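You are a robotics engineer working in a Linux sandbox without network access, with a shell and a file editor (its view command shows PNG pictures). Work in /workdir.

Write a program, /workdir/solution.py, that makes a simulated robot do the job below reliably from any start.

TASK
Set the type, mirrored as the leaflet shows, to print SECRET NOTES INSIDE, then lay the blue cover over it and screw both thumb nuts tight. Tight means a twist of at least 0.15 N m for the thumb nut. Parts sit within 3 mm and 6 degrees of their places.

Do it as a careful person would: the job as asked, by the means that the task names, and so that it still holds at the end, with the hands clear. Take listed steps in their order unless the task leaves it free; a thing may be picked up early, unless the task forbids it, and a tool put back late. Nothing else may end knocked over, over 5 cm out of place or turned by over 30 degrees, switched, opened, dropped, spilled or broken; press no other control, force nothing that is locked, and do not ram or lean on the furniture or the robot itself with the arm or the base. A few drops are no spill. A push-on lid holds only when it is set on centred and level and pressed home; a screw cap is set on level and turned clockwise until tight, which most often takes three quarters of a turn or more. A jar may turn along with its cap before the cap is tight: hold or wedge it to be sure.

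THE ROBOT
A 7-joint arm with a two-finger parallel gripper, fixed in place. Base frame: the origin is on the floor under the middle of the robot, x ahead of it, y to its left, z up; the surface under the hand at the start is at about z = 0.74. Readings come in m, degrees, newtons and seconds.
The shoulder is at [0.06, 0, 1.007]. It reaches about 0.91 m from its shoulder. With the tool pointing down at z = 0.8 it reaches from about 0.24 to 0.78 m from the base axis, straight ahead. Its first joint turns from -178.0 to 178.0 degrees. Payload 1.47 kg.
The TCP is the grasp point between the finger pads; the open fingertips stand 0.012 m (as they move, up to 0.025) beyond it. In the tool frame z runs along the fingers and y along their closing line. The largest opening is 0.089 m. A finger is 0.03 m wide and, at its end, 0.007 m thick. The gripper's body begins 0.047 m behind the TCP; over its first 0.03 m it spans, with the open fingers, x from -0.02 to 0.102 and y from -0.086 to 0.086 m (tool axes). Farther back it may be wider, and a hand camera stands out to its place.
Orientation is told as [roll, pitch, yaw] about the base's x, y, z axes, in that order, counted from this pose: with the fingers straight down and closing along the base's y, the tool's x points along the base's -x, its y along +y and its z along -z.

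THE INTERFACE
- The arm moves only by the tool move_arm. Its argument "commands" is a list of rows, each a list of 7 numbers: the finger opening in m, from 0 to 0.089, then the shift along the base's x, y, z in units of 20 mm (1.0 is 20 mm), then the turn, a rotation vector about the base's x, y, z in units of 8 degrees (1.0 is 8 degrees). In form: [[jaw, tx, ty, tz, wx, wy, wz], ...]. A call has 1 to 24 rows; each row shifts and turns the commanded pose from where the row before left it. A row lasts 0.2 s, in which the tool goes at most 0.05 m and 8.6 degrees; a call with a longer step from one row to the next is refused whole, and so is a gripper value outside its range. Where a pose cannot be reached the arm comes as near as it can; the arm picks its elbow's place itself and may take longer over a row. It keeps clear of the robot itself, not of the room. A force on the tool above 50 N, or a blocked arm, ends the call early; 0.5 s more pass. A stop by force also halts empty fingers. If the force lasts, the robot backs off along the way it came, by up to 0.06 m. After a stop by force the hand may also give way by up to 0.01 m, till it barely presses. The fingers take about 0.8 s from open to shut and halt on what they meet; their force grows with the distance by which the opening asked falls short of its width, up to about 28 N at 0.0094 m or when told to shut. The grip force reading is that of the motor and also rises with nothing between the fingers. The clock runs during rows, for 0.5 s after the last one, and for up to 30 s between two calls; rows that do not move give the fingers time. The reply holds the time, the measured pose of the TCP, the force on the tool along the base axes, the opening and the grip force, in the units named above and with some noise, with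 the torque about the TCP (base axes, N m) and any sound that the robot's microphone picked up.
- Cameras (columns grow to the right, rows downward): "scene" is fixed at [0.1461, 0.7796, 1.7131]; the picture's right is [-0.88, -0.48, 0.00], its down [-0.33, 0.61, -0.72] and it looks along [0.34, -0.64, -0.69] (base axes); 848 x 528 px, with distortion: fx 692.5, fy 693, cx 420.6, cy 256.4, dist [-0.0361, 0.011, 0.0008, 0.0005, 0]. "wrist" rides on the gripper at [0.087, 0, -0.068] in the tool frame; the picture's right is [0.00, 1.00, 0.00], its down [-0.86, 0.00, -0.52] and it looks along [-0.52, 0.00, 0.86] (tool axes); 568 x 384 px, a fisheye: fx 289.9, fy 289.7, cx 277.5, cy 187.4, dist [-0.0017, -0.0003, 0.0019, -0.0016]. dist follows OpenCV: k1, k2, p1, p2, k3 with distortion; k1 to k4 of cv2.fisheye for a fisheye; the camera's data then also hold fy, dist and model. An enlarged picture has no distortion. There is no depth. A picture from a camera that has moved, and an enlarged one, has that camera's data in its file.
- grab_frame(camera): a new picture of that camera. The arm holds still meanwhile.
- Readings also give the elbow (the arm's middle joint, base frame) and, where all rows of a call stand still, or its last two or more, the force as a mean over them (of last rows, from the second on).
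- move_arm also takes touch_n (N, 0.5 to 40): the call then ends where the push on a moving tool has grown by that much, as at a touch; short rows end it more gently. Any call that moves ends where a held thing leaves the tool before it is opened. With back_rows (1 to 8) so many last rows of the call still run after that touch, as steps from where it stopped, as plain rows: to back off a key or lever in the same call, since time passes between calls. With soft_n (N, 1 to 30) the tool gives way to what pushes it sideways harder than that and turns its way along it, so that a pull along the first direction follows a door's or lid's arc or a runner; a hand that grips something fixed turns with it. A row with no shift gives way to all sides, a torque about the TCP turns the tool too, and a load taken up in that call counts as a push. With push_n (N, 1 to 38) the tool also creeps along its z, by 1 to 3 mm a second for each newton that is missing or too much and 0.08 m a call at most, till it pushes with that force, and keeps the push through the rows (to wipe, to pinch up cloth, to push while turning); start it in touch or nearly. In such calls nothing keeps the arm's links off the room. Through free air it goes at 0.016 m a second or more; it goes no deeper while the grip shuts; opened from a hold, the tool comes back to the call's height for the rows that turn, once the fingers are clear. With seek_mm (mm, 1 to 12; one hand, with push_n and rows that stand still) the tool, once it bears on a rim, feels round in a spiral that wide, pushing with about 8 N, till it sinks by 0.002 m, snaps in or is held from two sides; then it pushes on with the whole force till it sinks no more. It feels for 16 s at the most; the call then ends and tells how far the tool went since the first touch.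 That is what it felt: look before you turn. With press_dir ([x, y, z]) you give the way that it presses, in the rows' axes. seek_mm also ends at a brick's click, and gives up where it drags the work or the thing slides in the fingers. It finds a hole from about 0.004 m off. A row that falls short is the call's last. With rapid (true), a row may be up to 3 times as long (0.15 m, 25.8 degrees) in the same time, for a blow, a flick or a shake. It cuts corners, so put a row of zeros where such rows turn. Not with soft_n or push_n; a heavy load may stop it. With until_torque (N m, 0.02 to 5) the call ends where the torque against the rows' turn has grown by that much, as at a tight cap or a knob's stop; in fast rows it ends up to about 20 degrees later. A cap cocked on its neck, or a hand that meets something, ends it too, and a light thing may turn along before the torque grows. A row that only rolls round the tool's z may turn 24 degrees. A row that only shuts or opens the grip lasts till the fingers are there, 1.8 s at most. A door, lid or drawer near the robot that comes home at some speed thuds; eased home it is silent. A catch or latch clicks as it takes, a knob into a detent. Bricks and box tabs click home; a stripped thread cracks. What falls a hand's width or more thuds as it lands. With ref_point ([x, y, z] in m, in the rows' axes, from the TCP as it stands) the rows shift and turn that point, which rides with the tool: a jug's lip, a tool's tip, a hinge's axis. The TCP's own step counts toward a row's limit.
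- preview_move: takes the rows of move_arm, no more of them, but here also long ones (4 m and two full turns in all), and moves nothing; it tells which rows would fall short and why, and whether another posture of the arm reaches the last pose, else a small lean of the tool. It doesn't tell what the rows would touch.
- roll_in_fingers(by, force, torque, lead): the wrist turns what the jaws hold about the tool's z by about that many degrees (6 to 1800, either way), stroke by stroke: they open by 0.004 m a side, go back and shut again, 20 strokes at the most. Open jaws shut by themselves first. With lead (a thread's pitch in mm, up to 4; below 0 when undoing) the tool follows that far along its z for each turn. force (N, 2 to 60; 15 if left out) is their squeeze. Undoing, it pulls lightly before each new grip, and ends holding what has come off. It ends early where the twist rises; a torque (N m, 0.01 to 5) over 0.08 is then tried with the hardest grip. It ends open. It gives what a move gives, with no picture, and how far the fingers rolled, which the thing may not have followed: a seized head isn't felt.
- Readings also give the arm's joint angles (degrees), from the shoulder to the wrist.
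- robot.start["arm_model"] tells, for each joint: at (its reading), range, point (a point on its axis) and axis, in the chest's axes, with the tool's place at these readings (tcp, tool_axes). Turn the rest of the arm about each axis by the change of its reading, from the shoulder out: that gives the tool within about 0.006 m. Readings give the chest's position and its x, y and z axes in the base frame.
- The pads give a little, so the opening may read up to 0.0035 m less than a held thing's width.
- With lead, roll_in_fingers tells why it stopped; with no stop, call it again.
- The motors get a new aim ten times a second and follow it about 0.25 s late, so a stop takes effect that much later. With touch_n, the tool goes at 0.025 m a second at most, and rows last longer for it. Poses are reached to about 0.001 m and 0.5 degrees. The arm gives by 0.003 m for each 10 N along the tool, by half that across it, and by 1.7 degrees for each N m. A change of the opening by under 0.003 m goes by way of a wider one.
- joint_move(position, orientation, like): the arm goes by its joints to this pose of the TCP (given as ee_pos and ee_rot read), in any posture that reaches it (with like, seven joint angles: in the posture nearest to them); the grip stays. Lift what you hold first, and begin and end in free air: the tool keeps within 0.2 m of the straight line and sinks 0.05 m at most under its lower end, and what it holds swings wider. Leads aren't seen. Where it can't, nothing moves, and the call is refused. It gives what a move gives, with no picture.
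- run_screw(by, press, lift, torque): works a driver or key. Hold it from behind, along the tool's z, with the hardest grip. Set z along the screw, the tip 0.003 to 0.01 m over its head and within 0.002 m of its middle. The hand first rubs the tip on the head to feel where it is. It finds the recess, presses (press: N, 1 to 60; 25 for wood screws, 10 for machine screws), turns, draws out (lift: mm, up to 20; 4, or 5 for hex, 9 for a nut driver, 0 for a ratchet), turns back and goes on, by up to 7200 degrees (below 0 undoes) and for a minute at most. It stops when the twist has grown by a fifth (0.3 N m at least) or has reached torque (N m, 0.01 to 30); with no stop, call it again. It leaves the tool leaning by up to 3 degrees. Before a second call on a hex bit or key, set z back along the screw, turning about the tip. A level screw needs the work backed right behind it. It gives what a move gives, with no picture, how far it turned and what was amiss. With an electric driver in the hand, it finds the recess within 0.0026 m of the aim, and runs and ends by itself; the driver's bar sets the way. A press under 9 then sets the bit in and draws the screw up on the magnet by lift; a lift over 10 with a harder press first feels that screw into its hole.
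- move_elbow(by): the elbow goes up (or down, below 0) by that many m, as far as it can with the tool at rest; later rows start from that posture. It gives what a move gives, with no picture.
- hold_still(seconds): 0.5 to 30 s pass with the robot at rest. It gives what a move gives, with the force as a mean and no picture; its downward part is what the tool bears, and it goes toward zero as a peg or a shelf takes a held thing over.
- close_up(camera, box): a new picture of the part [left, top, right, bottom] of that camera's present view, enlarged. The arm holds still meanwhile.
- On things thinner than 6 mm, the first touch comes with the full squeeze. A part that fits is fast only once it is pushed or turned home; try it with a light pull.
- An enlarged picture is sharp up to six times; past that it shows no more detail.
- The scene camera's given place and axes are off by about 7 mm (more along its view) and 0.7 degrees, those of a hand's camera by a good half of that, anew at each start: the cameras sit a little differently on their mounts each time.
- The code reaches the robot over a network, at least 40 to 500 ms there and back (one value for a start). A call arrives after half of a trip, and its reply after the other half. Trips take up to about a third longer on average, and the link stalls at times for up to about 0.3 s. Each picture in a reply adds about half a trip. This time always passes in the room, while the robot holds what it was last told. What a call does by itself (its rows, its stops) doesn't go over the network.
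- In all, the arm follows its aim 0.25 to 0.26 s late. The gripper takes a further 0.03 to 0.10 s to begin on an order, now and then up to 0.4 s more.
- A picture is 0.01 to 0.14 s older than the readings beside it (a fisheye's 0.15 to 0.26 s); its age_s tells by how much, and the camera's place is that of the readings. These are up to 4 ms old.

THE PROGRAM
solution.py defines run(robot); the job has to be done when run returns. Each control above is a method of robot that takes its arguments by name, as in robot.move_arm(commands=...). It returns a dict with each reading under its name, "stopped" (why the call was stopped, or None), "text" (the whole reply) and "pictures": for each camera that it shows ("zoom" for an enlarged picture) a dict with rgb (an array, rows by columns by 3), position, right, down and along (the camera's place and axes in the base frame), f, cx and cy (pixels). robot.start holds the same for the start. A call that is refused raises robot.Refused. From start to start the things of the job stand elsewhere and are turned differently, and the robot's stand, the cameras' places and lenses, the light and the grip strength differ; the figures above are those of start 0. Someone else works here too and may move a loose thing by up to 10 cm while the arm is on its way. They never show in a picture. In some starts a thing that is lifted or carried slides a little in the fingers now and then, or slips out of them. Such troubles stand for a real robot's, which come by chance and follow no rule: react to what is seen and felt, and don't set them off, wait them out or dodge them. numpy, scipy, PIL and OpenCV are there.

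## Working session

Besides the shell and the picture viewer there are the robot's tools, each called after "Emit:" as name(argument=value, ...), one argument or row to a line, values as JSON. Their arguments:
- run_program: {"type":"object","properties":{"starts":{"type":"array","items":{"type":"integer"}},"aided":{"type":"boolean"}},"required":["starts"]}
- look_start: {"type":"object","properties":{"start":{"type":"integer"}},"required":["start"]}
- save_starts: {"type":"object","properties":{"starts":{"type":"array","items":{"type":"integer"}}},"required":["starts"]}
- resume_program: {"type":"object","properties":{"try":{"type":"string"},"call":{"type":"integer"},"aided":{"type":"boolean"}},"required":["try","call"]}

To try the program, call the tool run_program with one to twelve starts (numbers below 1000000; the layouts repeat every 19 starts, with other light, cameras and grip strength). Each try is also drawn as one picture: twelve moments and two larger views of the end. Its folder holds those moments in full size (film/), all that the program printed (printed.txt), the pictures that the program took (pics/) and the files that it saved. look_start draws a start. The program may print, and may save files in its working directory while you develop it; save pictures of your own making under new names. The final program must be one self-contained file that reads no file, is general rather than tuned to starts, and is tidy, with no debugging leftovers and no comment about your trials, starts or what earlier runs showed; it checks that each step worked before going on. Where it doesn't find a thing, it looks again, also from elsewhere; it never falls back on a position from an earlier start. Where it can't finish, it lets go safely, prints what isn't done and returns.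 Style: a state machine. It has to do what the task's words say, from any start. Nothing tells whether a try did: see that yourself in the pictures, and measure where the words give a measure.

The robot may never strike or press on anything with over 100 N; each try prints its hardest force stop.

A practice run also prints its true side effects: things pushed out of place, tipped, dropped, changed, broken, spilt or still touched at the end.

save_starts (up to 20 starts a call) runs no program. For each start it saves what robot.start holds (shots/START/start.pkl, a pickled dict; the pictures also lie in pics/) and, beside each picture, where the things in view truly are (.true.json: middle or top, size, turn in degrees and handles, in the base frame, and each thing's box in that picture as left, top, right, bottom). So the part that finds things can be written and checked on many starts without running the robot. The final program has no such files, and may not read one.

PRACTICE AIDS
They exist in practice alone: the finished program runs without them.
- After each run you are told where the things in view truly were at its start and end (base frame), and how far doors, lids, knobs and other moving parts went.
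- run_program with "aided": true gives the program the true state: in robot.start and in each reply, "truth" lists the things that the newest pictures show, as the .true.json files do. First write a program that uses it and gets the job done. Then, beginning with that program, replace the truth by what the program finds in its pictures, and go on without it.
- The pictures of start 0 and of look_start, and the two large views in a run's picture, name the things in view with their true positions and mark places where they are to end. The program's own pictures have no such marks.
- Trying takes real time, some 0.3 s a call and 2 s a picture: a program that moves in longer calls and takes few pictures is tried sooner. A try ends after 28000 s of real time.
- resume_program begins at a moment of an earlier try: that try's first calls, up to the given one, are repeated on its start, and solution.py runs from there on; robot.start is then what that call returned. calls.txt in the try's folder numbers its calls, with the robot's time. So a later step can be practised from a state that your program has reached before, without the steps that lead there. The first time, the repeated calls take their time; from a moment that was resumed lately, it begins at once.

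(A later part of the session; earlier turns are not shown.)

```bash
cd /workdir && cat src/b_vision.py
```

```text
# ---------------------------------------------------------------- pictures

def pixels(lens, rays):
    """Pixels of rays given in the camera's axes; a whole wrist picture is a fisheye's."""
    if lens.get("model") == "fisheye":
        radius = np.hypot(rays[..., 0], rays[..., 1]) + 1e-12
        angle = np.arctan2(radius, rays[..., 2])
        gain = angle * np.polyval([*lens["dist"][::-1], 1.0], angle ** 2) / radius
    else:
        gain = 1 / np.maximum(rays[..., 2], 1e-3)
    return (rays[..., :2] * gain[..., None] * [lens["f"], lens.get("fy", lens["f"])]
            + [lens["cx"], lens["cy"]])


class View:
    """A wrist picture with its camera, corrected for how the camera really sits."""

    def __init__(self, picture, hand, opening, mount, white):
        self.picture, self.hand, self.opening = picture, hand, opening
        rgb = cv2.GaussianBlur(np.asarray(picture["rgb"], np.float32) / white, (0, 0), 0.6)
        self.grey = rgb.mean(2)
        self.light = np.log(self.grey + 12)
        self.warmth = (rgb[..., 0] - rgb[..., 2]) / (rgb[..., 0] + rgb[..., 2] + 16)
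        self.blue = np.clip(-self.warmth, 0, None)
        u, _, vt = np.linalg.svd([picture["right"], picture["down"], picture["along"]])
        self.given_axes = u @ vt
        self.set_mount(mount)
        self.clear = np.ones(self.grey.shape, np.float32)
        for box in hand_boxes(opening)[:6]:
            self.hide(apply(hand, corners(box + [[-0.001], [0.001]])))

    def set_mount(self, mount):
        self.axes = Rotation.from_rotvec(mount[3:]).as_matrix() @ self.given_axes
        self.eye = np.asarray(self.picture["position"]) + mount[:3] @ self.given_axes

    def project(self, points):
        return pixels(self.picture, (np.asarray(points) - self.eye) @ self.axes.T)

    def scale(self, point):
        """Pixels for each m at that point."""
        return self.picture["f"] / np.linalg.norm(point - self.eye, axis=-1)

    def silhouette(self, points):
        mask = np.zeros(self.grey.shape, np.uint8)
        hull = cv2.convexHull(np.round(self.project(points) * 8).astype(np.int32))
        return cv2.fillConvexPoly(mask, hull, 1, shift=3) > 0

    def hide(self, points):
        """Mark what a convex thing with these corners covers."""
        self.clear[self.silhouette(points)] = 0

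    def sample(self, channel, points):
        return read(channel, self.project(points))

    def sees(self, points):
        return self.sample(self.clear, points) > 0.99

    def chart(self, channel, middle, half, step):
        """A channel and its clear part as seen from straight above, x to the right, y down."""
        line = np.arange(-round(half / step), round(half / step) + 1) * step
        points = np.stack([*np.meshgrid(line, line), np.zeros((len(line),) * 2)], -1) + middle
        uv = self.project(points).astype(np.float32)
        return (cv2.remap(channel, uv, None, cv2.INTER_LINEAR, borderMode=cv2.BORDER_REPLICATE),
                cv2.remap(self.clear, uv, None, cv2.INTER_LINEAR) > 0.99, points)

    def footprint(self, z):
        """Middle and half width of what an enlarged picture shows at that height."""
        lens = self.picture
        height, width = self.grey.shape
        rays = np.c_[(grid([0, width], [0, height]) - [lens["cx"], lens["cy"]]) / lens["f"],
                     np.ones(4)] @ self.axes
        rays[:, 2] = np.minimum(rays[:, 2], -0.5 * np.hypot(rays[:, 0], rays[:, 1]))
        ground = self.eye + rays * ((z - self.eye[2]) / rays[:, 2:])
        return (ground.min(0) + ground.max(0)) / 2, np.ptp(ground, axis=0).max() / 2


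def read(channel, uv):
    return map_coordinates(channel, [uv[..., 1], uv[..., 0]], order=1)


# ---------------------------------------------------------------- fitting outlines

def sides(half, z, middle=(0.0, 0.0), spacing=0.005):
    """Points on a level rectangle, each with its outward direction."""
    edges = []
    for axis, sign in itertools.product((0, 1), (1, -1)):
        count = int(2 * half[1 - axis] / spacing)
        part = np.zeros((count, 2, 3))
        part[:, 0] = (*middle, z)
        part[:, 0, axis] += sign * half[axis]
        part[:, 0, 1 - axis] += np.linspace(-1, 1, count) * (half[1 - axis] - 0.003)
        part[:, 1, axis] = sign
        edges.append(part)
    return np.concatenate(edges)


def facing(view, pose, edges):
    """How squarely the wall under each edge faces the camera, below 0 if it is turned away."""
    sight = apply(inverse(pose), view.eye) - edges[:, 0]
    return (sight * edges[:, 1]).sum(1) / np.linalg.norm(sight, axis=1)


def inward(edges):
    return edges * [[1], [-1]]


def lowered_walls(view, pose, edges, thickness):
    """The silhouette of a slab: its lower edge where its wall is seen, else its upper one."""
    edges = edges.copy()
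    edges[facing(view, pose, edges) > 0, 0, 2] -= thickness
    return edges


PLATE_RIM = sides(PLATE_HALF, PLATE_TOP)
CELL_RIMS = np.concatenate([sides(CELL_HALF, PLATE_TOP, (x, y), 0.0045) for _, x, y in CELLS])


def plate_edges(view, pose):
    """The plate's edges that show well from here, with the direction in which it gets lighter."""
    wall = -facing(view, pose, CELL_RIMS) * 0.006 * view.scale(place_of(pose))
    return np.concatenate([PLATE_RIM[facing(view, pose, PLATE_RIM) < 0], CELL_RIMS[wall > 2.5]])


@cache
def cover_rim():
    body, tab = sides(COVER_BODY, COVER_THICK), sides(COVER_TAB, COVER_THICK)
    slots = [sides((0.011 * len(word) - 0.0015, 0.0105), COVER_THICK, (0, (1 - row) * 0.037))
             for row, word in enumerate(LINES)]
    return np.concatenate([body[abs(body[:, 0, 1]) > COVER_TAB[1] + 0.002],
                           tab[abs(tab[:, 0, 0]) > COVER_BODY[0] + 0.002], *map(inward, slots)])


def cover_edges(view, pose):
    return inward(lowered_walls(view, pose, cover_rim(), COVER_THICK))


def nut_edges(view, pose):
    rim = np.stack([circle(NUT_RADIUS - 0.0003, NUT_HEIGHT - 0.0005, 72), circle(1, 0, 72)], 1)
    return inward(lowered_walls(view, pose, rim, NUT_HEIGHT - 0.001))


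def trace(view, channel, pose, edges, reach, contrast):
    """Find each edge across its direction; gives the points found, their pixels and normals."""
    points, rising = apply(pose, edges[:, 0]), edges[:, 1] @ pose[:3, :3].T
    uv = view.project(points)
    along = view.project(points + 1e-4 * np.cross(pose[:3, 2], rising)) - uv
    along /= np.linalg.norm(along, axis=1, keepdims=True)
    normal = along[:, ::-1] * [-1, 1]
    normal *= np.sign(((view.project(points + 1e-4 * rising) - uv) * normal).sum(1))[:, None]
    reach = max(2.0, reach * view.scale(place_of(pose)))
    steps = np.arange(-reach, reach + 0.01, 0.25)
    line = uv[:, None] + steps[:, None] * normal[:, None]
    profile = sum(read(channel, line + k * along[:, None]) for k in (-1.5, 0, 1.5)) / 3
    slope = gaussian_filter1d(np.gradient(profile, steps, axis=1), 2, axis=1)
    seen = (read(view.clear, line) > 0.99).all(1)
    peak = slope.argmax(1).clip(1, len(steps) - 2)
    a, b, c = (slope[np.arange(len(peak)), peak + k] for k in (-1, 0, 1))
    offset = steps[peak] + 0.25 * np.clip(0.5 * (a - c) / (a - 2 * b + c - 1e-9), -1, 1)
    good = seen & (b > contrast) & (peak > 1) & (peak < len(steps) - 2)
    return edges[good, 0], (uv + offset[:, None] * normal)[good], normal[good], seen.sum()


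def misfit(view, pose, found):
    points, uv, normal, _ = found
    return ((view.project(apply(pose, points)) - uv) * normal).sum(1)


def nudged(pose, change, freedoms):
    """The pose moved in its own axes; freedoms 0 to 5 are x, y, z, roll, pitch and yaw."""
    full = np.zeros(6)
    full[list(freedoms)] = change
    return pose @ frame(full[:3] / 1000, *full[:2:-1])


LEVEL, FREE = (0, 1, 5), (0, 1, 2, 3, 4, 5)


def fit_edges(view, channel, pose, edges_of, freedoms, reaches, contrast=0.02, slack=0.0003):
    """Fit a thing's edges; gives its pose, the share of its edges that fit and what was found."""
    for reach in reaches:
        found = trace(view, channel, pose, edges_of(view, pose), reach, contrast)
        if len(found[0]) < 12:
            return pose, 0.0, found
        tolerance = max(0.7, slack * view.scale(place_of(pose)))
        change = least_squares(
            lambda x: np.r_[misfit(view, nudged(pose, x, freedoms), found), 0.05 * x],
            np.zeros(len(freedoms)), loss="cauchy", f_scale=tolerance * max(0.5, reach / 0.003)).x
        pose = nudged(pose, change, freedoms)
    return pose, (abs(misfit(view, pose, found)) < tolerance).sum() / found[3], found


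def search(view, channel, edges, z, middle, half, yaws, step=0.002):
    """The level pose at which a flat outline best matches the picture."""
    image, clear, points = view.chart(channel, (*middle[:2], z + edges[0, 0, 2]), half, step)
    slopes = np.stack(np.gradient(cv2.GaussianBlur(image, (0, 0), 1.5))[::-1], -1)
    slopes /= np.linalg.norm(slopes, axis=-1, keepdims=True) + 0.015
    slopes *= cv2.erode(clear.astype(np.uint8), np.ones((7, 7)))[..., None]
    size = int(np.linalg.norm(edges[:, 0, :2], axis=1).max() / step) + 2
    best = (-1.0, None)
    for yaw in yaws:
        turned = apply(frame(yaw=yaw), edges)
        column, row = np.round(turned[:, 0, :2] / step).astype(int).T + size
        stencil = np.zeros((2 * size + 1, 2 * size + 1, 2), np.float32)
        stencil[row, column] = turned[:, 1, :2] / len(edges)
        score = sum(cv2.filter2D(slopes[..., k], -1, stencil[..., k],
                                 borderType=cv2.BORDER_CONSTANT) for k in (0, 1))
        if score.max() > best[0]:
            best = (score.max(), frame((*points.reshape(-1, 3)[score.argmax(), :2], z), yaw))
    return best[1], best[0]


# ---------------------------------------------------------------- finding the things

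def find_plate(view, table, middle, half, yaw=-90.0, spread=90):
    yaws = yaw + np.arange(-spread, spread + 1, 2)
    return search(view, view.light, PLATE_RIM, table, middle, half, yaws)


def find_cover(view, z, middle, half):
    return search(view, view.blue, inward(cover_rim()), z, middle, half, np.arange(-180, 0, 2.5))


def find_leaflet(view, table):
    """The leaflet's face, with the origin in the middle of its lower edge, by its blue figure."""
    def is_blue(x, y):
        return (((abs(x) < 0.136) & (abs(y - 0.179) < 0.089) | (abs(x) < 0.192) & (abs(y - 0.179) < 0.032))
                & (np.hypot(abs(x) - 0.167, y - 0.179) > 0.021))

    spots = grid(np.linspace(-0.21, 0.21, 29), np.linspace(0.06, 0.29, 16), [0.0])
    wanted = is_blue(spots[:, 0], spots[:, 1]).astype(float)
    wanted = (wanted - wanted.mean()) / np.linalg.norm(wanted - wanted.mean())
    blue = cv2.morphologyEx((view.blue > 0.2).astype(np.float32), cv2.MORPH_CLOSE, np.ones((31, 31)))
    blue = cv2.GaussianBlur(blue, (0, 0), 3)
    best = (0.0, None)
    places = grid(np.arange(0.6, 1.05, 0.015), np.arange(-0.5, 0.5, 0.015), [table])
    for yaw in range(-110, -69, 5):
        face = frame(yaw=yaw, roll=90 - LEAFLET_LEAN)
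        seen = view.sample(blue, places[:, None] + apply(face, spots))
        score = seen @ wanted / (np.linalg.norm(seen - seen.mean(1, keepdims=True), axis=1) + 1)
        if score.max() > best[0]:
            best = (score.max(), shifted(face, places[score.argmax()]))
    if best[0] < 0.5:
        return None
    panel = sides((0.197, 0.095), 0.0, (0, 0.178), 0.01)
    pose, share, _ = fit_edges(view, view.light, best[1], lambda *_: panel, (0, 1, 2, 4, 5),
                               (0.02, 0.012, 0.006, 0.004), slack=0.003)
    return pose if share > 0.5 else best[1]


@cache
def glyph(letter):
    """The letter as a picture of ink, 0.1 mm to the pixel, with y running down."""
    ink = np.zeros((241, 241), np.uint8)
    outlines = [np.array(part.split(), np.int32).reshape(-1, 2) + 120
                for part in GLYPHS[letter].split("|")]
    return cv2.GaussianBlur(cv2.fillPoly(ink, outlines, 1).astype(np.float32), (0, 0), 3)


def unit(values):
    values = values - values.mean(-1, keepdims=True)
    return values / (np.linalg.norm(values, axis=-1, keepdims=True) + 1e-9)


BLOT = grid(*[np.linspace(-0.011, 0.011, 29)] * 2, [0.0])
FACE = grid(np.linspace(-0.0068, 0.0068, 28), np.linspace(-0.008, 0.008, 33), [LETTER_HEIGHT])
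PROBES = np.diag([0.2, 0.2, 1.5])


def ink_at(letter, points):
    return read(glyph(letter), points[..., :2] * 1e4 + 120)


@cache
def blot_shapes():
    """Each letter at every turn around its centre of ink."""
    names, shapes = [], []
    for letter in GLYPHS:
        ink = ink_at(letter, BLOT)
        centre = ink @ BLOT / ink.sum()
        for yaw in range(0, 180 if letter in SAME_BOTH_WAYS else 360, 6):
            names.append((letter, yaw, centre))
            shapes.append(unit(ink_at(letter, apply(frame(centre, -yaw), BLOT))))
    return names, np.array(shapes)


def fit_letter(view, letter, pose):
    """Fit a standing block by the letter on its top; gives the pose and the likeness, 1 at best."""
    paper = -unit(ink_at(letter, FACE))
    trials = np.array([apply(nudged(np.eye(4), change, LEVEL), FACE)
                       for change in np.r_[np.zeros((1, 3)), PROBES, -PROBES]])
    for _ in range(6):
        seen = unit(view.sample(view.grey, apply(pose, trials)))
        change = np.linalg.lstsq((seen[1:4] - seen[4:]).T / 2, paper - seen[0], rcond=None)[0]
        pose = nudged(pose, np.clip(change, -3, 3) @ PROBES, LEVEL)
    return pose, unit(view.sample(view.grey, apply(pose, FACE))) @ paper


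@dataclass
class Thing:
    kind: str
    pose: np.ndarray
    score: float = 0.0


def block_corners(pose):
    return apply(pose, np.concatenate([corners(FOOT), corners(STEM), corners(RUBBER)]))


def is_wooden(view, pose):
    """Whether wood shows where the block's flanks would, as far as they can be seen."""
    top = view.silhouette(apply(pose, corners(RUBBER) * [1.1, 1.1, 1]))
    flanks = view.silhouette(block_corners(pose)) & (view.clear > 0) & ~top
    if view.blue[top].mean() > 0.06:
        return False
    return flanks.sum() < 0.3 * top.sum() or np.mean(view.warmth[flanks] > 0.2) > 0.45


def read_letter(view, blot, centre, table):
    """The block that best explains a dark blot around that centre, or None."""
    names, shapes = blot_shapes()
    likeness = shapes @ unit(blot)
    tried, fits = [], []
    for index in np.argsort(-likeness)[:30]:
        letter, yaw, ink = names[index]
        if likeness[index] < max(0.7, likeness.max() - 0.1):
            break
        if all(letter != other or abs(wrap(yaw - turn)) > 30 for other, turn in tried):
            tried.append((letter, yaw))
            guess = frame((*centre[:2], table), yaw) @ frame(-ink)
            fits.append(Thing(letter, *fit_letter(view, letter, guess)))
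    return max(fits, key=lambda fit: fit.score, default=None)


def find_blocks(view, table):
    """The blocks that stand on the table, each with its letter."""
    step = 0.0004
    area = view.footprint(table + LETTER_HEIGHT)
    grey, clear, points = view.chart(view.grey, *area, step)
    wood = cv2.blur(np.float32(view.chart(view.warmth, *area, step)[0] > 0.15), (65, 65))
    paper = cv2.dilate(cv2.GaussianBlur(grey, (0, 0), 1), np.ones((21, 21)))
    blocks = []
    for darker in (0.6, 0.45, 0.72):
        count, labels, stats, centres = cv2.connectedComponentsWithStats(
            np.uint8((grey < darker * paper) & clear), connectivity=4)
        for label in range(1, count):
            width, height, size = stats[label, 2:] * [step, step, step ** 2]
            column, row = centres[label].astype(int)
            centre = points[row, column]
            if (not (30e-6 < size < 160e-6 and 0.010 < max(width, height) < 0.021)
                    or wood[row, column] < 0.02
                    or any(apart(frame(centre), block.pose) < 0.012 for block in blocks)):
                continue
            spots = np.round(BLOT[:, :2] / step + centres[label]).astype(int).clip(0, len(grey) - 1)
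            block = read_letter(view, 1.0 * (labels[spots[:, 1], spots[:, 0]] == label), centre, table)
            if (block and block.score > 0.88 and view.sees(apply(block.pose, FACE[::5])).all()
                    and is_wooden(view, block.pose)):
                blocks.append(block)
    return blocks


def nut_corners(pose):
    return apply(pose, np.r_[circle(NUT_RADIUS, 0), circle(NUT_RADIUS, NUT_HEIGHT)])


def find_nuts(view, z):
    """The nuts that lie at that height: round, of the right size, yellow and with a hole."""
    step = 0.001
    warmth, clear, points = view.chart(view.warmth, *view.footprint(z + NUT_HEIGHT), step)
    radius = np.hypot(*np.mgrid[-24:25, -24:25]) * step
    rim, around = (0.010 < radius) & (radius < 0.013), (0.018 < radius) & (radius < 0.024)
    score = cv2.filter2D(np.clip(warmth, 0, 0.9) * clear, -1, rim / rim.sum() - around / around.sum())
    peaks = (score > 0.2) & (score == cv2.dilate(score, np.ones((21, 21))))
    nuts = []
    for centre in points[peaks]:
        pose, share, _ = fit_edges(view, view.warmth, frame((*centre[:2], z)), nut_edges, (0, 1),
                                   (0.005, 0.003, 0.002), contrast=0.01, slack=0.0007)
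        if view.sees(nut_corners(pose)).all():
            brass = np.percentile(view.warmth[view.silhouette(nut_corners(pose))], 90)
            beside = view.sample(view.warmth, apply(pose, circle(0.027, NUT_HEIGHT / 2)))
            if (brass > 0.5 and share > 0.4 or share > 0.9) and np.mean(beside > 0.4) < 0.2:
                nuts.append(Thing("nut", pose, share))
    return nuts


def fit_held_block(view, letter, expected):
    """Where a block sits in the fingers, by its letter and the edges of its foot and rubber."""
    face = FACE[::3]
    paper = -unit(ink_at(letter, face))
    taps = np.linspace(-2, 2, 9)
    weights = taps * np.exp(-taps ** 2 / 2) / 2.3
    across = grid([0.0], np.linspace(-0.006, 0.006, 7), [0.0])

    def pose_of(x):
        middle = frame((0, 0, 0.02))
        return (frame(np.multiply(x[:3], 0.001)) @ expected @ middle @ frame(pitch=2 * x[3])
                @ inverse(middle))

    def parts(x, blur):
        pose = view.hand @ pose_of(x)
        lines = [corner + across + taps[:, None, None] * blur * np.array([0.7, 0, 0.7])
                 for corner in (np.array([FOOT[0][0] + 0.0001, 0, 0.0001]),
                                np.array([RUBBER[0][0], 0, RUBBER[0][2]]))]
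        foot, rubber = view.sample(view.warmth, apply(pose, lines)).mean(2) @ weights
        return unit(view.sample(view.grey, apply(pose, face))) @ paper, foot, -rubber

    def cost(x, blur):
        likeness, foot, rubber = parts(x, blur)
        return -likeness - foot - 0.5 * rubber

    def refine(start, free):
        def full(x):
            return np.where(free, x, start)
        for blur in (0.0006, 0.0002):
            start = full(minimize(lambda x: cost(full(x), blur), start, method="Nelder-Mead", options={
                "initial_simplex": start + np.r_[np.zeros((1, 4)), np.eye(4)] * blur * 1500,
                "xatol": 0.02, "fatol": 1e-4}).x)
        return start

    first = min(grid(np.arange(-6, 6.1, 0.75), [0.0], [0.0], [0.0]), key=lambda x: cost(x, 0.0006))
    best = refine(first, [True, True, False, False])
    free = refine(best, [True] * 4)
    if parts(free, 0.0002)[0] < 0.85 or parts(free, 0.0002)[1] < 0.15:
        trials = grid(np.arange(-9, 9.1, 1.5), [0.0], np.arange(-12, 6.1, 1.5), np.arange(-15, 16, 3))
        free = min((refine(x, [True] * 4) for x in sorted(trials, key=lambda x: cost(x, 0.001))[:3]),
                   key=lambda x: cost(x, 0.0002))
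    log("held", best.round(2), np.round(parts(best, 0.0002), 3), free.round(2), np.round(parts(free, 0.0002), 3))  #DBG
    if cost(free, 0.0002) < cost(best, 0.0002) - 0.06:
        best = free
    likeness, foot, _ = parts(best, 0.0002)
    return pose_of(best) if likeness > 0.75 and foot > 0.08 else None


def calibrate(views, plate, mount):
    """Fit how the camera sits and where the plate lies to pictures from several sides."""
    found = []
    for view in views:
        pose, _ = find_plate(view, plate[2, 3], place_of(plate), 0.16, yaw_of(plate), 8)
        found.append(fit_edges(view, view.light, pose, plate_edges, FREE, (0.004, 0.003, 0.002))[2])

    def residuals(x):
        for view in views:
            view.set_mount(x[:6] / 1000)
        pose = nudged(plate, x[6:], (0, 1, 2, 5))
        return np.concatenate([misfit(view, pose, edges) for view, edges in zip(views, found)])

    x = np.r_[mount * 1000, np.zeros(4)]
    for scale, reach in ((5.0, 0.003), (1.0, 0.002), (0.4, 0.0015), (0.4, 0.0015)):
        x = least_squares(lambda x: np.r_[residuals(x), 0.02 * x], x, loss="cauchy", f_scale=scale).x
        residuals(x)
        pose = nudged(plate, x[6:], (0, 1, 2, 5))
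        found = [trace(view, view.light, pose, plate_edges(view, pose), reach, 0.02) for view in views]
    shares = [(abs(misfit(view, pose, edges)) < 0.7).sum() / max(edges[3], 60)
              for view, edges in zip(views, found)]
    log("calibration", x.round(2), np.round(shares, 2), [e[3] for e in found], place_of(pose).round(5), yaw_of(pose))  #DBG
    return x[:6] / 1000, pose, min(shares)
```

```bash
cd /workdir && cat src/c_arm.py src/d_world.py
```

```text
# ---------------------------------------------------------------- the arm

class Arm:
    """Moves and pictures; every move is counted from the pose that was last measured."""

    def __init__(self, robot):
        self.robot = robot
        self.lens = robot.start["pictures"]["wrist"]
        self.mount = np.zeros(6)
        self.white = np.ones(3, np.float32)
        self.jaw = OPEN
        self.calls = 0  #DBG
        self.note(robot.start)

    def note(self, reply):
        self.reply = reply
        roll, pitch, yaw = reply["ee_rot"]
        self.pose = frame(reply["ee_pos"], yaw, pitch, roll)
        self.width = reply["width"]
        extra = [l for l in reply['text'].split('\n') if not l.startswith(('time', 'ee_', 'contact_f', 'ft_t', 'width', 'finger_f', 'joint', 'elbow', 'chest', 'mean force'))]  #DBG
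        log('   #%d' % self.calls, 't', reply['time'], reply['ee_pos'], reply['ee_rot'], 'F', reply['contact_force'], 'Tz', reply['ft_torque'][2], 'w', reply['width'], 'q', [round(q) for q in reply['joint angles']], *extra); self.calls += 1  #DBG
        return not reply["stopped"]

    def send(self, rows, **options):
        """Run rows of (shift, turn); False if they were stopped."""
        commands = [[float(x) for x in (self.jaw, *np.divide(shift, 0.02), *np.divide(turn, 8.0))]
                    for shift, turn in rows]
        return all(self.note(self.robot.move_arm(commands=commands[i:i + 24], **options))
                   for i in range(0, len(commands), 24))

    def follow(self, poses, rest=0, **options):
        rows = [step_from(a, b) for a, b in zip([self.pose] + poses, poses)]
        return self.send(rows + [STILL] * rest, **options)

    def go(self, goal, rest=0, **options):
        return self.follow(between(self.pose, goal), rest, **options)

    def feel(self, goal, force=5.0, stride=0.005, rest=0):
        """Go slowly and stop at a touch; False if something was touched."""
        return self.follow(between(self.pose, goal, stride), rest, touch_n=force)

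    def settle(self, goal, tolerance=0.0003, tries=4):
        """Work off the little that the joints leave of a move."""
        for _ in range(tries):
            shift, turn = step_from(self.pose, goal)
            if np.hypot(*shift[:2]) < tolerance and abs(shift[2]) < 0.001 and abs(turn).max() < 0.4:
                break
            if np.linalg.norm(shift) > 0.01 or abs(turn).max() > 4:
                break
            self.send([(0.7 * shift, 0.7 * turn)])

    def jump(self, goal):
        """Go by the joints, into the posture with the elbow up."""
        like = [azimuth(place_of(goal)), 20, 0, 100, 0, 70, 180 - twist_of(goal)]
        return self.note(self.robot.joint_move(
            position=[float(x) for x in place_of(goal)],
            orientation=[0.0, float(pitch_of(goal)), float(yaw_of(goal))],
            like=[float(x) for x in like]))

    def mind_elbow(self):
        if abs(self.reply["joint angles"][2]) > 50 and self.reply["joint angles"][1] > 20:
            self.note(self.robot.move_elbow(by=0.2))

    def grip(self, jaw):
        self.jaw = jaw
        self.send([STILL])
        return self.width

    def look(self, point=None, half=142):
        """A whole wrist picture, or an enlarged one of half that many pixels around a point."""
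        if point is None:
            picture = self.robot.grab_frame(camera="wrist")["pictures"]["wrist"]
        else:
            ray = CAMERA_AXES @ (apply(inverse(self.pose), point) - CAMERA_AT)
            size = np.array(self.lens["rgb"].shape[1::-1])
            middle = np.clip(pixels(self.lens, ray), half, size - half)
            box = [int(x) for x in (*(middle - half), *(middle + half))]
            picture = self.robot.close_up(camera="wrist", box=box)["pictures"]["zoom"]
        log('   #%d picture' % self.calls, 'opening', self.width); self.calls += 1  #DBG
        return View(picture, self.pose, self.width, self.mount, self.white)


# ---------------------------------------------------------------- what lies where, and how to take it

def solid(box, spacing=0.004):
    return grid(*[np.linspace(low, high, int((high - low) / spacing) + 2) for low, high in zip(*box)])


def slab(half, low, high, spacing=0.005):
    return solid(((-half[0], -half[1], low), (half[0], half[1], high)), spacing)


BLOCK_SOLID = np.r_[solid(FOOT), solid((STEM[0], (*STEM[1][:2], LETTER_HEIGHT)))]
NUT_SOLID = np.concatenate([circle(r, z) for r in (0.007, NUT_RADIUS) for z in (0, 0.006, NUT_HEIGHT)])
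PLATE_SOLID = np.concatenate([slab(PLATE_HALF, 0.008, PLATE_TOP), *(
    slab((0.004, 0.004), PLATE_TOP, STUD_TOP) + (x, 0, 0) for x in (STUD_X, -STUD_X))])
COVER_SOLID = np.r_[slab(COVER_BODY, 0, COVER_THICK), slab(COVER_TAB, 0, COVER_THICK)]
REST_SOLID = slab((0.06, 0.065), -0.008, 0)


def tent(leaflet):
    """Points of the leaflet's face and of the back that props it up."""
    face = apply(leaflet, grid(np.linspace(-LEAFLET_HALF, LEAFLET_HALF, 44),
                               np.linspace(0, LEAFLET_SLOPE, 32), [0.0]))
    away = frame(yaw=yaw_of_leaflet(leaflet))[:3, 1]
    ridge = LEAFLET_SLOPE * np.sin(np.radians(LEAFLET_LEAN))
    behind = ridge - (face - place_of(leaflet)) @ away
    return np.r_[face, face + 2 * behind[:, None] * away]


def yaw_of_leaflet(leaflet):
    return np.degrees(np.arctan2(leaflet[1, 0], leaflet[0, 0]))


def gap(hand, opening, points):
    """The least distance between the hand and these points."""
    local = apply(inverse(hand), points)
    local = local[(abs(local[:, :2]) < 0.15).all(1)]
    boxes = hand_boxes(opening)
    outside = np.maximum(boxes[:, :1] - local, local - boxes[:, 1:]).clip(0)
    return np.linalg.norm(outside, axis=-1).min(initial=0.05)


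@dataclass
class Grasp:
    """A hand pose, the opening on the way in, the width to expect, and whether the thing can go
    to its place like that or has to be put down and taken anew."""
    hand: np.ndarray
    opening: float
    width: float
    final: bool


def corner_grasp(pose, yaw, pitch, ahead, height, width):
    """The hand, pitched, with its lowest fingertip corner so far past the thing's axis."""
    side = -1 if pitch < 0 else 1
    return (frame(place_of(pose), yaw) @ frame((side * ahead, 0, height), pitch=pitch)
            @ frame((-side * 0.015, 0, fingertip(width))))


PITCHES = (0, 15, -15, 25, 35, 45, 55)


def block_grasps(block):
    """Ways to take a standing block, the better ones first."""
    for skew, lift in itertools.product((0, 15, -15), (0.0, 0.006)):
        for pitch, quarter in itertools.product(PITCHES, (0, 2, 1, 3)):
            width = 2 * STEM[1][1 - quarter % 2]
            hand = corner_grasp(block.pose, yaw_of(block.pose) + 90 * quarter + skew, pitch,
                                0.011 * (1 - abs(pitch) / 45), lift + (0.0105 if pitch else 0.0126), width)
            right_way = quarter == 0 or quarter == 2 and block.kind in SAME_BOTH_WAYS
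            yield Grasp(hand, width + (0.019 if skew else 0.014), width,
                        right_way and not (skew or lift or pitch))


def nut_grasps(nut):
    """Ways to take a nut that lies flat, the better ones first."""
    for pitch, twist in itertools.product(PITCHES, sorted(range(30, 331, 15), key=lambda t: abs(t - 200))):
        width = 2 * NUT_RADIUS
        hand = corner_grasp(nut.pose, azimuth(place_of(nut.pose)) + twist, pitch,
                            0.003 if pitch else 0.015, 0.002, width)
        yield Grasp(hand, 0.04, width, not pitch)


def cover_grasps(cover):
    """Ways to take the cover by a tab, with the camera above it, the better ones first."""
    for pitch, turn in itertools.product((0, 12, -12, 24), (0, 180)):
        tab = cover.pose @ frame(yaw=turn) @ frame((0.094, 0, 0))
        width = 2 * COVER_TAB[1]
        yield Grasp(corner_grasp(tab, yaw_of(tab), pitch, 0.015, -0.002 - 0.008 * np.sin(np.radians(abs(pitch))), width),
                    0.056, width, True)


class World:
    """What is known of the table."""

    def __init__(self):
        self.table = 0.74
        self.plate = self.rest = None
        self.leaflet = np.zeros((0, 3))
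        self.things = []
        self.ground = []
        self.set_cells = []

    def cell(self, index):
        return self.plate @ frame((*CELLS[index][1:], CELL_FLOOR))

    def stud(self, side):
        return self.plate @ frame((side * STUD_X, 0, 0))

    def loose(self, kind):
        return [thing for thing in self.things if thing.kind == kind]

    def forget(self, thing):
        self.things = [other for other in self.things if other is not thing]

    def learn(self, things):
        """Take note of things that were seen; they replace what was thought to be there."""
        for thing in things:
            self.things = [old for old in self.things if apart(old.pose, thing.pose) > 0.016
                           and not old.kind == thing.kind == "cover"] + [thing]
            self.ground.append(place_of(thing.pose)[:2])

    def obstacles(self, but=None):
        clouds = [self.leaflet, apply(self.plate, PLATE_SOLID)]
        clouds += [apply(self.cell(index), BLOCK_SOLID) for index in self.set_cells]
        shapes = {"nut": NUT_SOLID, "cover": COVER_SOLID}
        clouds += [apply(thing.pose, shapes.get(thing.kind, BLOCK_SOLID))
                   for thing in self.things if thing is not but]
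        if self.rest is not None and not (but and but.kind == "cover"):
            clouds.append(apply(self.rest, REST_SOLID))
        return np.concatenate(clouds)

    def has_room(self, hand, opening, obstacles, margin=0.003):
        """Whether the hand can come down to that pose and leave it again."""
        poses = [raised(hand, by) for by in (0, 0.02, APPROACH)]
        return (all(reachable(pose) for pose in poses)
                and all(gap(pose, opening, self.leaflet) > 0.008 for pose in poses)
                and all(gap(pose, opening, obstacles) > margin for pose in poses[:2]))

    def grasp_for(self, thing, margin=0.003):
        obstacles = self.obstacles(but=thing)
        ways = {"nut": nut_grasps, "cover": cover_grasps}.get(thing.kind, block_grasps)
        return next((grasp for grasp in ways(thing)
                     if self.has_room(grasp.hand, grasp.opening, obstacles, margin)), None)

    def free_places(self, near):
        """Places among the work, where there is table, that have room around them."""
        area = cv2.convexHull(np.float32(self.ground + list(apply(self.plate, PLATE_RIM[::9, 0])[:, :2])) * 1000)
        spots = grid(np.arange(0.36, 0.75, 0.015), np.arange(-0.6, 0.6, 0.015))
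        spots = spots[[cv2.pointPolygonTest(area, tuple(spot * 1000), True) > -10 for spot in spots]]
        room = cKDTree(self.obstacles()[:, :2]).query(spots)[0]
        cost = np.linalg.norm(spots - near[:2], axis=1) - 8 * np.minimum(room, 0.055)
        return [np.r_[spot, self.table] for spot in spots[np.argsort(cost)][room[np.argsort(cost)] > 0.025]]

    def parking(self, kind, hold, opening, near):
        """A hand pose that puts the held thing down where it can be taken the right way."""
        obstacles = self.obstacles()
        for spot in self.free_places(near):
            for twist in (180, 225, 135, 270, 90):
                pose = frame(spot, azimuth(spot) + twist)
                hand = pose @ inverse(hold)
                if 50 < twist_of(hand) < 310 and self.has_room(hand, opening, obstacles, 0.008):
                    again = self.grasp_for(Thing(kind, pose), 0.008)
                    if again and again.final and reachable(shifted(again.hand, 0.03 * spot * [1, 1, 0])):
                        return hand
        return None

    def route(self, start, goal, opening):
        """Hand poses from here to there, above the things and clear of the leaflet."""
        lifted = raised(start, max(0, self.table + CARRY - start[2, 3]))
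        hub = np.r_[0.52, np.clip((start[1, 3] + goal[1, 3]) / 2, -0.25, 0.25), max(lifted[2, 3], goal[2, 3])]
        hubs = [frame(hub, azimuth(hub) + twist_of(end), pitch_of(end)) for end in (start, goal)]
        for stops in ([], hubs[:1], hubs[1:], hubs):
            stops = [lifted, *stops, goal]
            poses = [pose for a, b in zip(stops, stops[1:]) for pose in between(a, b)]
            if all(reachable(pose, 0.008, 10) and gap(pose, opening, self.leaflet) > 0.008 for pose in poses[:-1]):
                break
        return (between(start, lifted) if lifted[2, 3] > start[2, 3] + 0.002 else []) + poses
```

```bash
cd /workdir && cat src/e_job.py src/f_rest.py dev/off.py dev/t14.py dev/t11.py; nproc
```

```text
# ---------------------------------------------------------------- the job

class Stuck(Exception):
    """The job cannot go on."""


class Job:
    """The state machine: each state is a method that returns the next one."""

    def __init__(self, robot):
        self.arm, self.world = Arm(robot), World()
        self.tries = Counter()
        self.target = self.grasp = self.hold = None
        self.type_checked = self.covered = False
        self.tight = []

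    def run(self):
        state = self.locate
        try:
            while state:
                log("STATE", state.__name__, round(time.time() - self.t0), self.target and (self.target.kind, place_of(self.target.pose).round(4).tolist(), round(yaw_of(self.target.pose))))  #DBG
                state = state()
        except (Stuck, self.arm.robot.Refused) as reason:
            self.give_up(reason)
    t0 = time.time()  #DBG

    def attempt(self, what, limit):
        """Count a try at the present step; gives how many came before it."""
        key = (what, len(self.world.set_cells), self.covered, len(self.tight))
        self.tries[key] += 1
        if self.tries[key] > limit:
            raise Stuck(f"could not {what}")
        return self.tries[key] - 1

    # -- moving and looking

    def travel(self, goal, rest=1):
        return self.arm.follow(self.world.route(self.arm.pose, goal, max(self.arm.width, self.arm.jaw)), rest)

    def rise(self):
        pose = self.arm.pose
        goal = frame((*pose[:2, 3], max(pose[2, 3], self.world.table + CARRY)), yaw_of(pose), pitch_of(pose))
        return self.arm.go(goal, rest=1)

    def look_down(self, x, y, height=0.33, pitch=25, half=142):
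        """A picture of the table around a place, or as near to it as the arm gets."""
        point = np.array([x, y, self.world.table + 0.02])
        pose = camera_over([x + 0.004 * (20 - pitch), y, self.world.table + height], 180, pitch)
        while ((not reachable(pose) or gap(pose, OPEN, self.world.leaflet) < 0.03)
               and np.hypot(*pose[:2, 3]) > 0.35):
            pose = shifted(pose, -0.02 * place_of(pose) * [1, 1, 0])
        self.travel(pose, rest=2)
        return self.arm.look(point, half)

    def hide_type(self, view):
        for index in self.world.set_cells:
            view.hide(block_corners(self.world.cell(index))[4:] + 0.007 * UP * (np.arange(20) < 4)[:, None])

    def track_plate(self, view):
        """Bring the plate's pose up to date; False if it isn't where it was."""
        self.hide_type(view)
        pose, share, found = fit_edges(view, view.light, self.world.plate, plate_edges, LEVEL,
                                       (0.004, 0.002, 0.0012))
        log("plate", place_of(pose)[:2] * 1000, yaw_of(pose), "share", share, len(found[0]), found[3])  #DBG
        if share > 0.5:
            self.world.plate = pose
        return share > 0.5

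    def refind_plate(self):
        """Look for the plate from above, around where it was."""
        world = self.world
        x, y, _ = place_of(world.plate)
        for dx, dy in ((0, 0), (-0.08, 0.1), (-0.08, -0.1)):
            view = self.look_down(x + dx, y + dy, pitch=40, half=190)
            view.hide(world.leaflet)
            pose, _ = find_plate(view, world.table, (x, y), 0.28, yaw_of(world.plate), 50)
            before, world.plate = world.plate, pose
            if self.track_plate(view):
                return
            world.plate = before
        raise Stuck("the plate is not to be seen")

    def notice(self, view):
        """Note the loose things in a picture."""
        world = self.world
        things = find_blocks(view, world.table) + find_nuts(view, world.table)
        things = [thing for thing in things
                  if (abs(apply(inverse(world.plate), place_of(thing.pose))[:2]) > PLATE_HALF).any()]
        log("seen", [(t.kind, *place_of(t.pose)[:2].round(4).tolist(), round(yaw_of(t.pose), 1), round(float(t.score), 3)) for t in things])  #DBG
        world.learn(things)
        return things

    # -- states: getting to know the table

    def locate(self):
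        """Find the leaflet, which is in the way, and the plate."""
        arm, world = self.arm, self.world
        side = (0.05, 0.25, -0.2, 0.05)[self.attempt("find the plate", 4)]
        arm.jump(camera_over([0.52, side, world.table + 0.44], 180, 55))
        arm.send([STILL] * 2)
        rgb = np.float32(arm.look().picture["rgb"][180:300, 120:450]).reshape(-1, 3) + 1
        arm.white = np.median(rgb / rgb.mean(1, keepdims=True), axis=0)
        view = arm.look()
        leaflet = find_leaflet(view, world.table)
        if leaflet is None:
            return self.locate
        world.leaflet = tent(leaflet)
        log("leaflet", place_of(leaflet), yaw_of_leaflet(leaflet), arm.white)  #DBG
        arm.go(camera_over([0.50, side, world.table + 0.46], 180, 31), rest=2)
        view = arm.look()
        view.hide(world.leaflet[:len(world.leaflet) // 2])
        world.plate, score = find_plate(view, world.table, (0.56, side), 0.48)
        log("plate found", place_of(world.plate), yaw_of(world.plate), score)  #DBG
        return self.calibrate if score > 0.4 else self.locate

    def calibrate(self):
        """Learn from the plate how the camera sits on the hand, then measure the leaflet anew."""
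        arm, world = self.arm, self.world
        middle = apply(world.plate, (0, 0, PLATE_TOP))
        views = []
        for yaw, pitch in ((90, -8), (90, 48), (180, 15), (270, 48), (270, -8)):
            sight = frame(yaw=yaw, pitch=pitch - 19)[:3, 2]
            self.travel(camera_over(middle + 0.24 * sight, yaw, pitch), rest=2)
            views.append(arm.look(middle, 160))
        mount, plate, share = calibrate(views, world.plate, arm.mount)
        if share < 0.4:
            return self.locate
        arm.mount, world.plate, world.table = mount, plate, plate[2, 3]
        x, y, _ = place_of(plate)
        self.travel(camera_over([x + 0.03, y, world.table + 0.38], 180, 58), rest=2)
        leaflet = find_leaflet(arm.look(), world.table)
        if leaflet is not None:
            world.leaflet = tent(leaflet)
            log("leaflet", place_of(leaflet), yaw_of_leaflet(leaflet))  #DBG
        return self.survey

    def missing(self):
        """What is still needed and not known to lie anywhere."""
        needed = Counter(letter for index, (letter, _, _) in enumerate(CELLS)
                         if index not in self.world.set_cells)
        needed.update(["nut"] * (2 - len(self.tight)) + ["cover"] * (not self.covered))
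        return needed - Counter(thing.kind for thing in self.world.things)

    def spot_cover(self, view, middle, half):
        world = self.world
        pose, score = find_cover(view, world.table + COVER_REST, middle, half)
        pose, share, _ = fit_edges(view, view.blue, pose, cover_edges, FREE, (0.005, 0.003, 0.0015), 0.01)
        log("cover", place_of(pose), yaw_of(pose), lean_of(pose), "score", score, share)  #DBG
        if score < 0.3 or share < 0.5:
            return None
        cover = Thing("cover", pose, share)
        world.learn([cover])
        world.rest = pose if world.rest is None else world.rest
        return cover

    def survey(self):
        """Look the table over, tile by tile, until all that is needed has been seen."""
        world = self.world
        turn = self.attempt("find " + ", ".join(self.missing()), 4) if self.tries["surveyed"] else 0
        self.tries["surveyed"] += 1
        self.arm.jaw = OPEN
        world.things = []
        x, y, _ = place_of(world.plate)
        if not self.covered:
            self.spot_cover(self.look_down(x + 0.08, y, 0.36, 31, 190), (x + 0.08, y), 0.3)
        columns = y + (np.arange(4) - 1.5) * 0.25 if turn % 2 == 0 else y + (np.arange(5) - 2) * 0.25
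        rows = ((0.76, 33), (0.57, 22), (0.38, 14)) if turn % 2 == 0 else ((0.82, 40), (0.66, 28), (0.48, 18), (0.32, 10))
        for number, (row, pitch) in enumerate(rows):
            for column in columns[::(-1) ** number]:
                if abs(column) < 0.66 and self.missing():
                    self.notice(self.look_down(row, column, 0.33 - 0.02 * turn, pitch))
        log("missing", dict(self.missing()))  #DBG
        return self.choose

    # -- states: taking things

    def next_cell(self):
        return min(set(range(len(CELLS))) - set(self.world.set_cells), default=None)

    def choose(self):
        """Pick the thing that comes next, and of several alike the one that is easiest to take."""
        world = self.world
        if self.next_cell() is not None:
            kind = CELLS[self.next_cell()][0]
        elif not self.type_checked:
            return self.check_type
        elif not self.covered:
            kind = "cover"
        elif len(self.tight) < 2:
            kind = "nut"
        else:
            return self.finish
        for margin in (0.003, 0.0005):
            options = [(thing, world.grasp_for(thing, margin)) for thing in world.loose(kind)]
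            options = [(thing, grasp) for thing, grasp in options if grasp]
            if options:
                self.target, self.grasp = min(options, key=lambda option: (
                    not option[1].final, apart(option[0].pose, world.plate)))
                self.margin = margin
                return self.fetch
        return self.survey

    def fetch(self):
        """Go above the thing, look at it closely and take it."""
        arm, world, kind = self.arm, self.world, self.target.kind
        self.attempt("take " + kind, 12)
        arm.mind_elbow()
        arm.jaw = self.grasp.opening
        above = raised(self.grasp.hand, APPROACH)
        self.travel(above, rest=2)
        world.forget(self.target)
        if kind == "cover":
            seen = [self.spot_cover(arm.look(apply(above, (-0.06, 0, -0.085)), 170), place_of(self.target.pose), 0.16)]
        else:
            seen = self.notice(arm.look(place_of(self.target.pose) + 0.015 * UP, 80))
        seen = [thing for thing in seen if thing and thing.kind == kind and apart(thing.pose, self.target.pose) < 0.012]
        if not seen:
            return self.look_around
        self.target, self.grasp = seen[0], world.grasp_for(seen[0], self.margin)
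        if not self.grasp:
            return self.choose
        shift, turn = step_from(above, raised(self.grasp.hand, APPROACH))
        if np.linalg.norm(shift) > 0.006 or np.linalg.norm(turn) > 6:
            return self.fetch
        log("grasp", place_of(self.grasp.hand), yaw_of(self.grasp.hand), pitch_of(self.grasp.hand), self.grasp.final)  #DBG
        if not arm.feel(raised(self.grasp.hand, 0.002)):
            self.rise()
            return self.look_around
        arm.settle(self.grasp.hand, 0.0005 if kind in ("nut", "cover") else 0.0012, 3)
        hold = inverse(arm.pose) @ self.target.pose
        width = arm.grip(0.0)
        if not -0.004 < width - self.grasp.width < (0.002 if self.grasp.final else 0.007):
            arm.grip(self.grasp.opening)
            self.rise()
            return self.look_around
        self.hold = frame((hold[0, 3], 0, hold[2, 3]), pitch=-pitch_of(arm.pose)) @ frame(yaw=round(yaw_of(hold) / 90) * 90)
        if kind == "nut" or self.grasp.final:
            self.hold = frame((hold[0, 3], 0, hold[2, 3]), pitch=-pitch_of(arm.pose))
        world.forget(self.target)
        if not self.grasp.final:
            return self.park
        return {"cover": self.lay_cover, "nut": self.start_nut}.get(kind, self.set_block)

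    def holding(self):
        return self.arm.width > self.grasp.width - 0.006

    def look_around(self):
        """The thing isn't as it was: look for it from higher up."""
        self.arm.jaw = OPEN
        x, y, _ = place_of(self.target.pose)
        view = self.look_down(x, y)
        if self.target.kind == "cover":
            self.spot_cover(self.arm.look((x, y, self.world.table), 190), (x, y), 0.3)
        self.notice(view)
        return self.choose

    def dropped(self):
        """The thing has left the fingers: look for it below."""
        log("DROPPED", self.target.kind)  #DBG
        self.target = Thing(self.target.kind, self.arm.pose)
        self.hold = None
        self.rise()
        return self.look_around

    def park(self):
        """Put the held thing down where it can be taken the right way."""
        arm, world, kind = self.arm, self.world, self.target.kind
        self.attempt("put down " + kind, 8)
        hand = world.parking(kind, self.hold, self.grasp.opening, place_of(world.plate) * 0.3 + place_of(arm.pose) * 0.7)
        if hand is None:
            raise Stuck("there is no free place on the table")
        self.travel(raised(hand, APPROACH), rest=0)
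        if self.holding():
            arm.feel(raised(hand, -0.006), 3.0, 0.004)
        if not self.holding():
            return self.dropped
        self.target = Thing(kind, frame((*place_of(hand @ self.hold)[:2], world.table), yaw_of(hand @ self.hold)))
        if arm.pose[2, 3] > hand[2, 3] + 0.012:
            world.things.append(Thing("something", self.target.pose))
            self.rise()
            return self.park
        arm.grip(self.grasp.opening)
        self.hold = None
        world.learn([self.target])
        self.rise()
        return self.choose

    # -- states: the type

    def set_block(self):
        """Stand the held block in its cell."""
        arm, world, index = self.arm, self.world, self.next_cell()
        if self.attempt("set " + self.target.kind, 12) % 4 == 3:
            return self.park
        hover = world.cell(index) @ frame((-0.005, 0, 0.019)) @ inverse(self.hold)
        if arm.pose[2, 3] > hover[2, 3] + 0.01 or apart(arm.pose, hover) > 0.015:
            self.travel(raised(hover, 0.035), rest=0)
        clear = self.holding() and arm.feel(hover, 4.0, rest=1)
        if not self.holding():
            return self.dropped
        if not clear:
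            self.rise()
            self.refind_plate()
            return self.set_block
        view = arm.look(apply(arm.pose @ self.hold, (-0.018, 0, 0)), 90)
        hold = fit_held_block(view, self.target.kind, self.hold)
        if hold is None or abs(pitch_of(hold)) > 20:
            return self.park
        self.hold = hold
        view.hide(block_corners(arm.pose @ hold))
        if not self.track_plate(view):
            self.rise()
            self.refind_plate()
            return self.set_block
        seated = world.cell(index) @ inverse(hold)
        if not self.insert(seated):
            return self.set_block if self.holding() else self.dropped
        arm.grip(self.grasp.width + 0.006)
        self.rise()
        return self.check_block

    def insert(self, seated):
        """Lower the block to the floor of its cell, feeling for the cell if it meets the rim."""
        arm = self.arm
        ready = raised(seated, PLATE_TOP - CELL_FLOOR + 0.002)
        arm.feel(ready, 4.0)
        arm.settle(ready)
        log("aim error", (place_of(arm.pose) - place_of(ready)) * 1000)  #DBG
        drop = seated[2, 3] - 0.003 - arm.pose[2, 3]
        arm.send([(drop / 5 * UP, np.zeros(3))] * 5, touch_n=3.0)
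        log("insert", (place_of(arm.pose) - place_of(seated)) * 1000)  #DBG
        if self.holding() and arm.pose[2, 3] > seated[2, 3] + 0.0015:
            arm.send([STILL] * 3, push_n=8.0, seek_mm=3.0, press_dir=[0.0, 0.0, -1.0])
            log("seek", (place_of(arm.pose) - place_of(seated)) * 1000)  #DBG
        if self.holding() and arm.pose[2, 3] < seated[2, 3] + 0.0015:
            return True
        arm.send([(0.007 * UP, np.zeros(3))] * 2)
        return False

    def stands_in_cell(self, view, index):
        cell = self.world.cell(index)
        pose, likeness = fit_letter(view, CELLS[index][0], cell)
        log("in cell", index, CELLS[index][0], apply(inverse(cell), place_of(pose))[:2] * 1000, wrap(yaw_of(pose) - yaw_of(cell)), likeness)  #DBG
        return likeness > 0.85 and apart(pose, cell) < 0.0016 and abs(wrap(yaw_of(pose) - yaw_of(cell))) < 4

    def check_block(self):
        """See that the block stands in its cell."""
        index = self.next_cell()
        self.hold = None
        view = self.arm.look(apply(self.world.cell(index), (-0.015, 0, 0.01)), 100)
        self.world.set_cells.append(index)
        self.track_plate(view)
        if self.stands_in_cell(view, index):
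            return self.choose
        self.world.set_cells.remove(index)
        raise Stuck("a block does not stand in its cell")

    def check_type(self):
        """Read the whole type once more before it is covered."""
        self.arm.jaw = OPEN
        x, y, _ = place_of(self.world.plate)
        view = self.look_down(x, y, 0.24, 25, 110)
        if not self.track_plate(view):
            self.refind_plate()
            self.attempt("read the type", 3)
            return self.check_type
        if not all([self.stands_in_cell(view, index) for index in range(len(CELLS))]):
            raise Stuck("the type is not right")
        self.type_checked = True
        return self.choose

    def lay_cover(self):
        raise Stuck("todo")

    def start_nut(self):
        raise Stuck("todo")

    def finish(self):
        return None

    def give_up(self, reason):
        print("Stopped:", reason)


def run(robot):
    _LOG.append(open('log.txt', 'w'))  #DBG
    Job(robot).run()
import sys,json,glob,time,os; import numpy as np, cv2
import types
S=types.ModuleType('S'); sys.modules['S']=S
exec(''.join(open(f).read() for f in sorted(glob.glob('/workdir/src/[a-z]_*.py'))),S.__dict__)
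globals().update({k:v for k,v in S.__dict__.items() if not k.startswith('__')})
def pic(path):
    d=json.load(open(path[:-4]+'.json')); d['rgb']=cv2.imread(path)[:,:,::-1].copy(); return d
def view(path,opening=0.089,mount=np.zeros(6),white=np.ones(3,np.float32)):
    d=pic(path); u,_,vt=np.linalg.svd([d['right'],d['down'],d['along']]); R=(u@vt).T@CAMERA_AXES
    h=np.eye(4); h[:3,:3]=R; h[:3,3]=d['position']-R@CAMERA_AT
    return View(d,h,opening,np.asarray(mount),np.asarray(white,np.float32))
def white_of(path):
    rgb=pic(path)['rgb'][60:230,120:450].reshape(-1,3).astype(np.float32); w=np.median(rgb/(rgb.mean(1,keepdims=True)+1e-3),0); return w
def draw(v,pts,img=None,col=(255,0,255)):
    img=v.picture['rgb'].copy() if img is None else img
    for p in v.project(pts):
        if np.all(np.abs(p)<1e4): cv2.circle(img,(int(round(p[0]*8)),int(round(p[1]*8))),8,col,-1,cv2.LINE_AA,3)
    return img
def sheet(ims,cols,out='dev/m.png',scale=1.0):
    h=max(i.shape[0] for i in ims); w=max(i.shape[1] for i in ims)
    ims=[np.pad(i,((0,h-i.shape[0]),(0,w-i.shape[1]),(0,0))) for i in ims]
    while len(ims)%cols: ims.append(ims[0]*0)
    m=np.vstack([np.hstack(ims[k:k+cols]) for k in range(0,len(ims),cols)])
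    if scale!=1: m=cv2.resize(m,None,fx=scale,fy=scale,interpolation=cv2.INTER_AREA)
    cv2.imwrite(out,m[:,:,::-1])
from off import *
m=np.array([2.4,0.31,-8.23,-4.42,-5.59,-8.06])/1000; w=[1.035,1.017,0.947]
ims=[]
G=grid(np.linspace(-0.011,0.011,111),np.linspace(-0.011,0.011,111),[LETTER_HEIGHT])
for n,op,pose in (('059',0.033,frame((0.5974,-0.2772,0.74),77.8)),('070',0.033,frame((0.517,-0.2866,0.74),-123)),('093',0.033,frame((0.4495,0.0144,0.74),-178.3)),('085',0.019,None),('100',0.019,None)):
    v=view(f'runs/010_start0/pics/{n}_zoom.png',op,m,w)
    if pose is None: pose=v.hand@frame((0.004,0,-0.038))
    for flip in (0,180):
        p,sc=fit_letter(v,'S',pose@frame(yaw=flip)); print(n,flip,place_of(p).round(4),round(yaw_of(p),1),round(sc,3))
        g=v.sample(v.grey,apply(p,G)).reshape(111,111); g=np.uint8(np.clip(g/np.percentile(g[25:85,25:85],97)*230,0,255)); im=cv2.resize(np.dstack([g]*3),None,fx=3,fy=3,interpolation=cv2.INTER_CUBIC)
        ink=cv2.resize(ink_at('S',G).reshape(111,111),None,fx=3,fy=3); cs,_=cv2.findContours(np.uint8(ink>0.5),cv2.RETR_LIST,cv2.CHAIN_APPROX_NONE); cv2.drawContours(im,cs,-1,(255,0,0),1); ims.append(im)
sheet(ims[::2]+ims[1::2],5)
from off import *
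ims=[]
for s in range(10):
    d=f'runs/008_start{s}/pics/'; W=sorted(glob.glob(d+'*_wrist.png'))[1:]; Z=sorted(glob.glob(d+'*_zoom.png'))
    w=white_of(W[0]); B=[]; t=time.time()
    for f in Z:
        v=view(f,white=w)
        for b in find_blocks(v,0.74):
            o=[x for x in B if apart(x.pose,b.pose)<0.02]
            if o and o[0].kind!=b.kind: print('  conflict',o[0].kind,b.kind,o[0].score,b.score)
            if not o: B.append(b)
        DEBUG.clear()
        for n,dbg in zip(find_nuts(v,0.74),DEBUG):
            if n.score>0.45:
                c=v.project(place_of(n.pose)+[0,0,0.006]); im=cv2.resize(cv2.getRectSubPix(v.picture['rgb'],(70,70),tuple(c)),(140,140))
                cv2.putText(im,'%.2f %.2f %.2f'%dbg[1:4],(2,14),0,0.5,(255,0,0),1);cv2.putText(im,'%d %.2f'%(s,dbg[4]),(2,134),0,0.5,(255,0,0),1); ims.append((n.score,im))
    print(s,len(B),''.join(sorted(b.kind for b in B)),np.sort([b.score for b in B]).round(2)[:4],round(time.time()-t,1))
sheet([i for _,i in sorted(ims,key=lambda x:-x[0])][:72],12)
2
```

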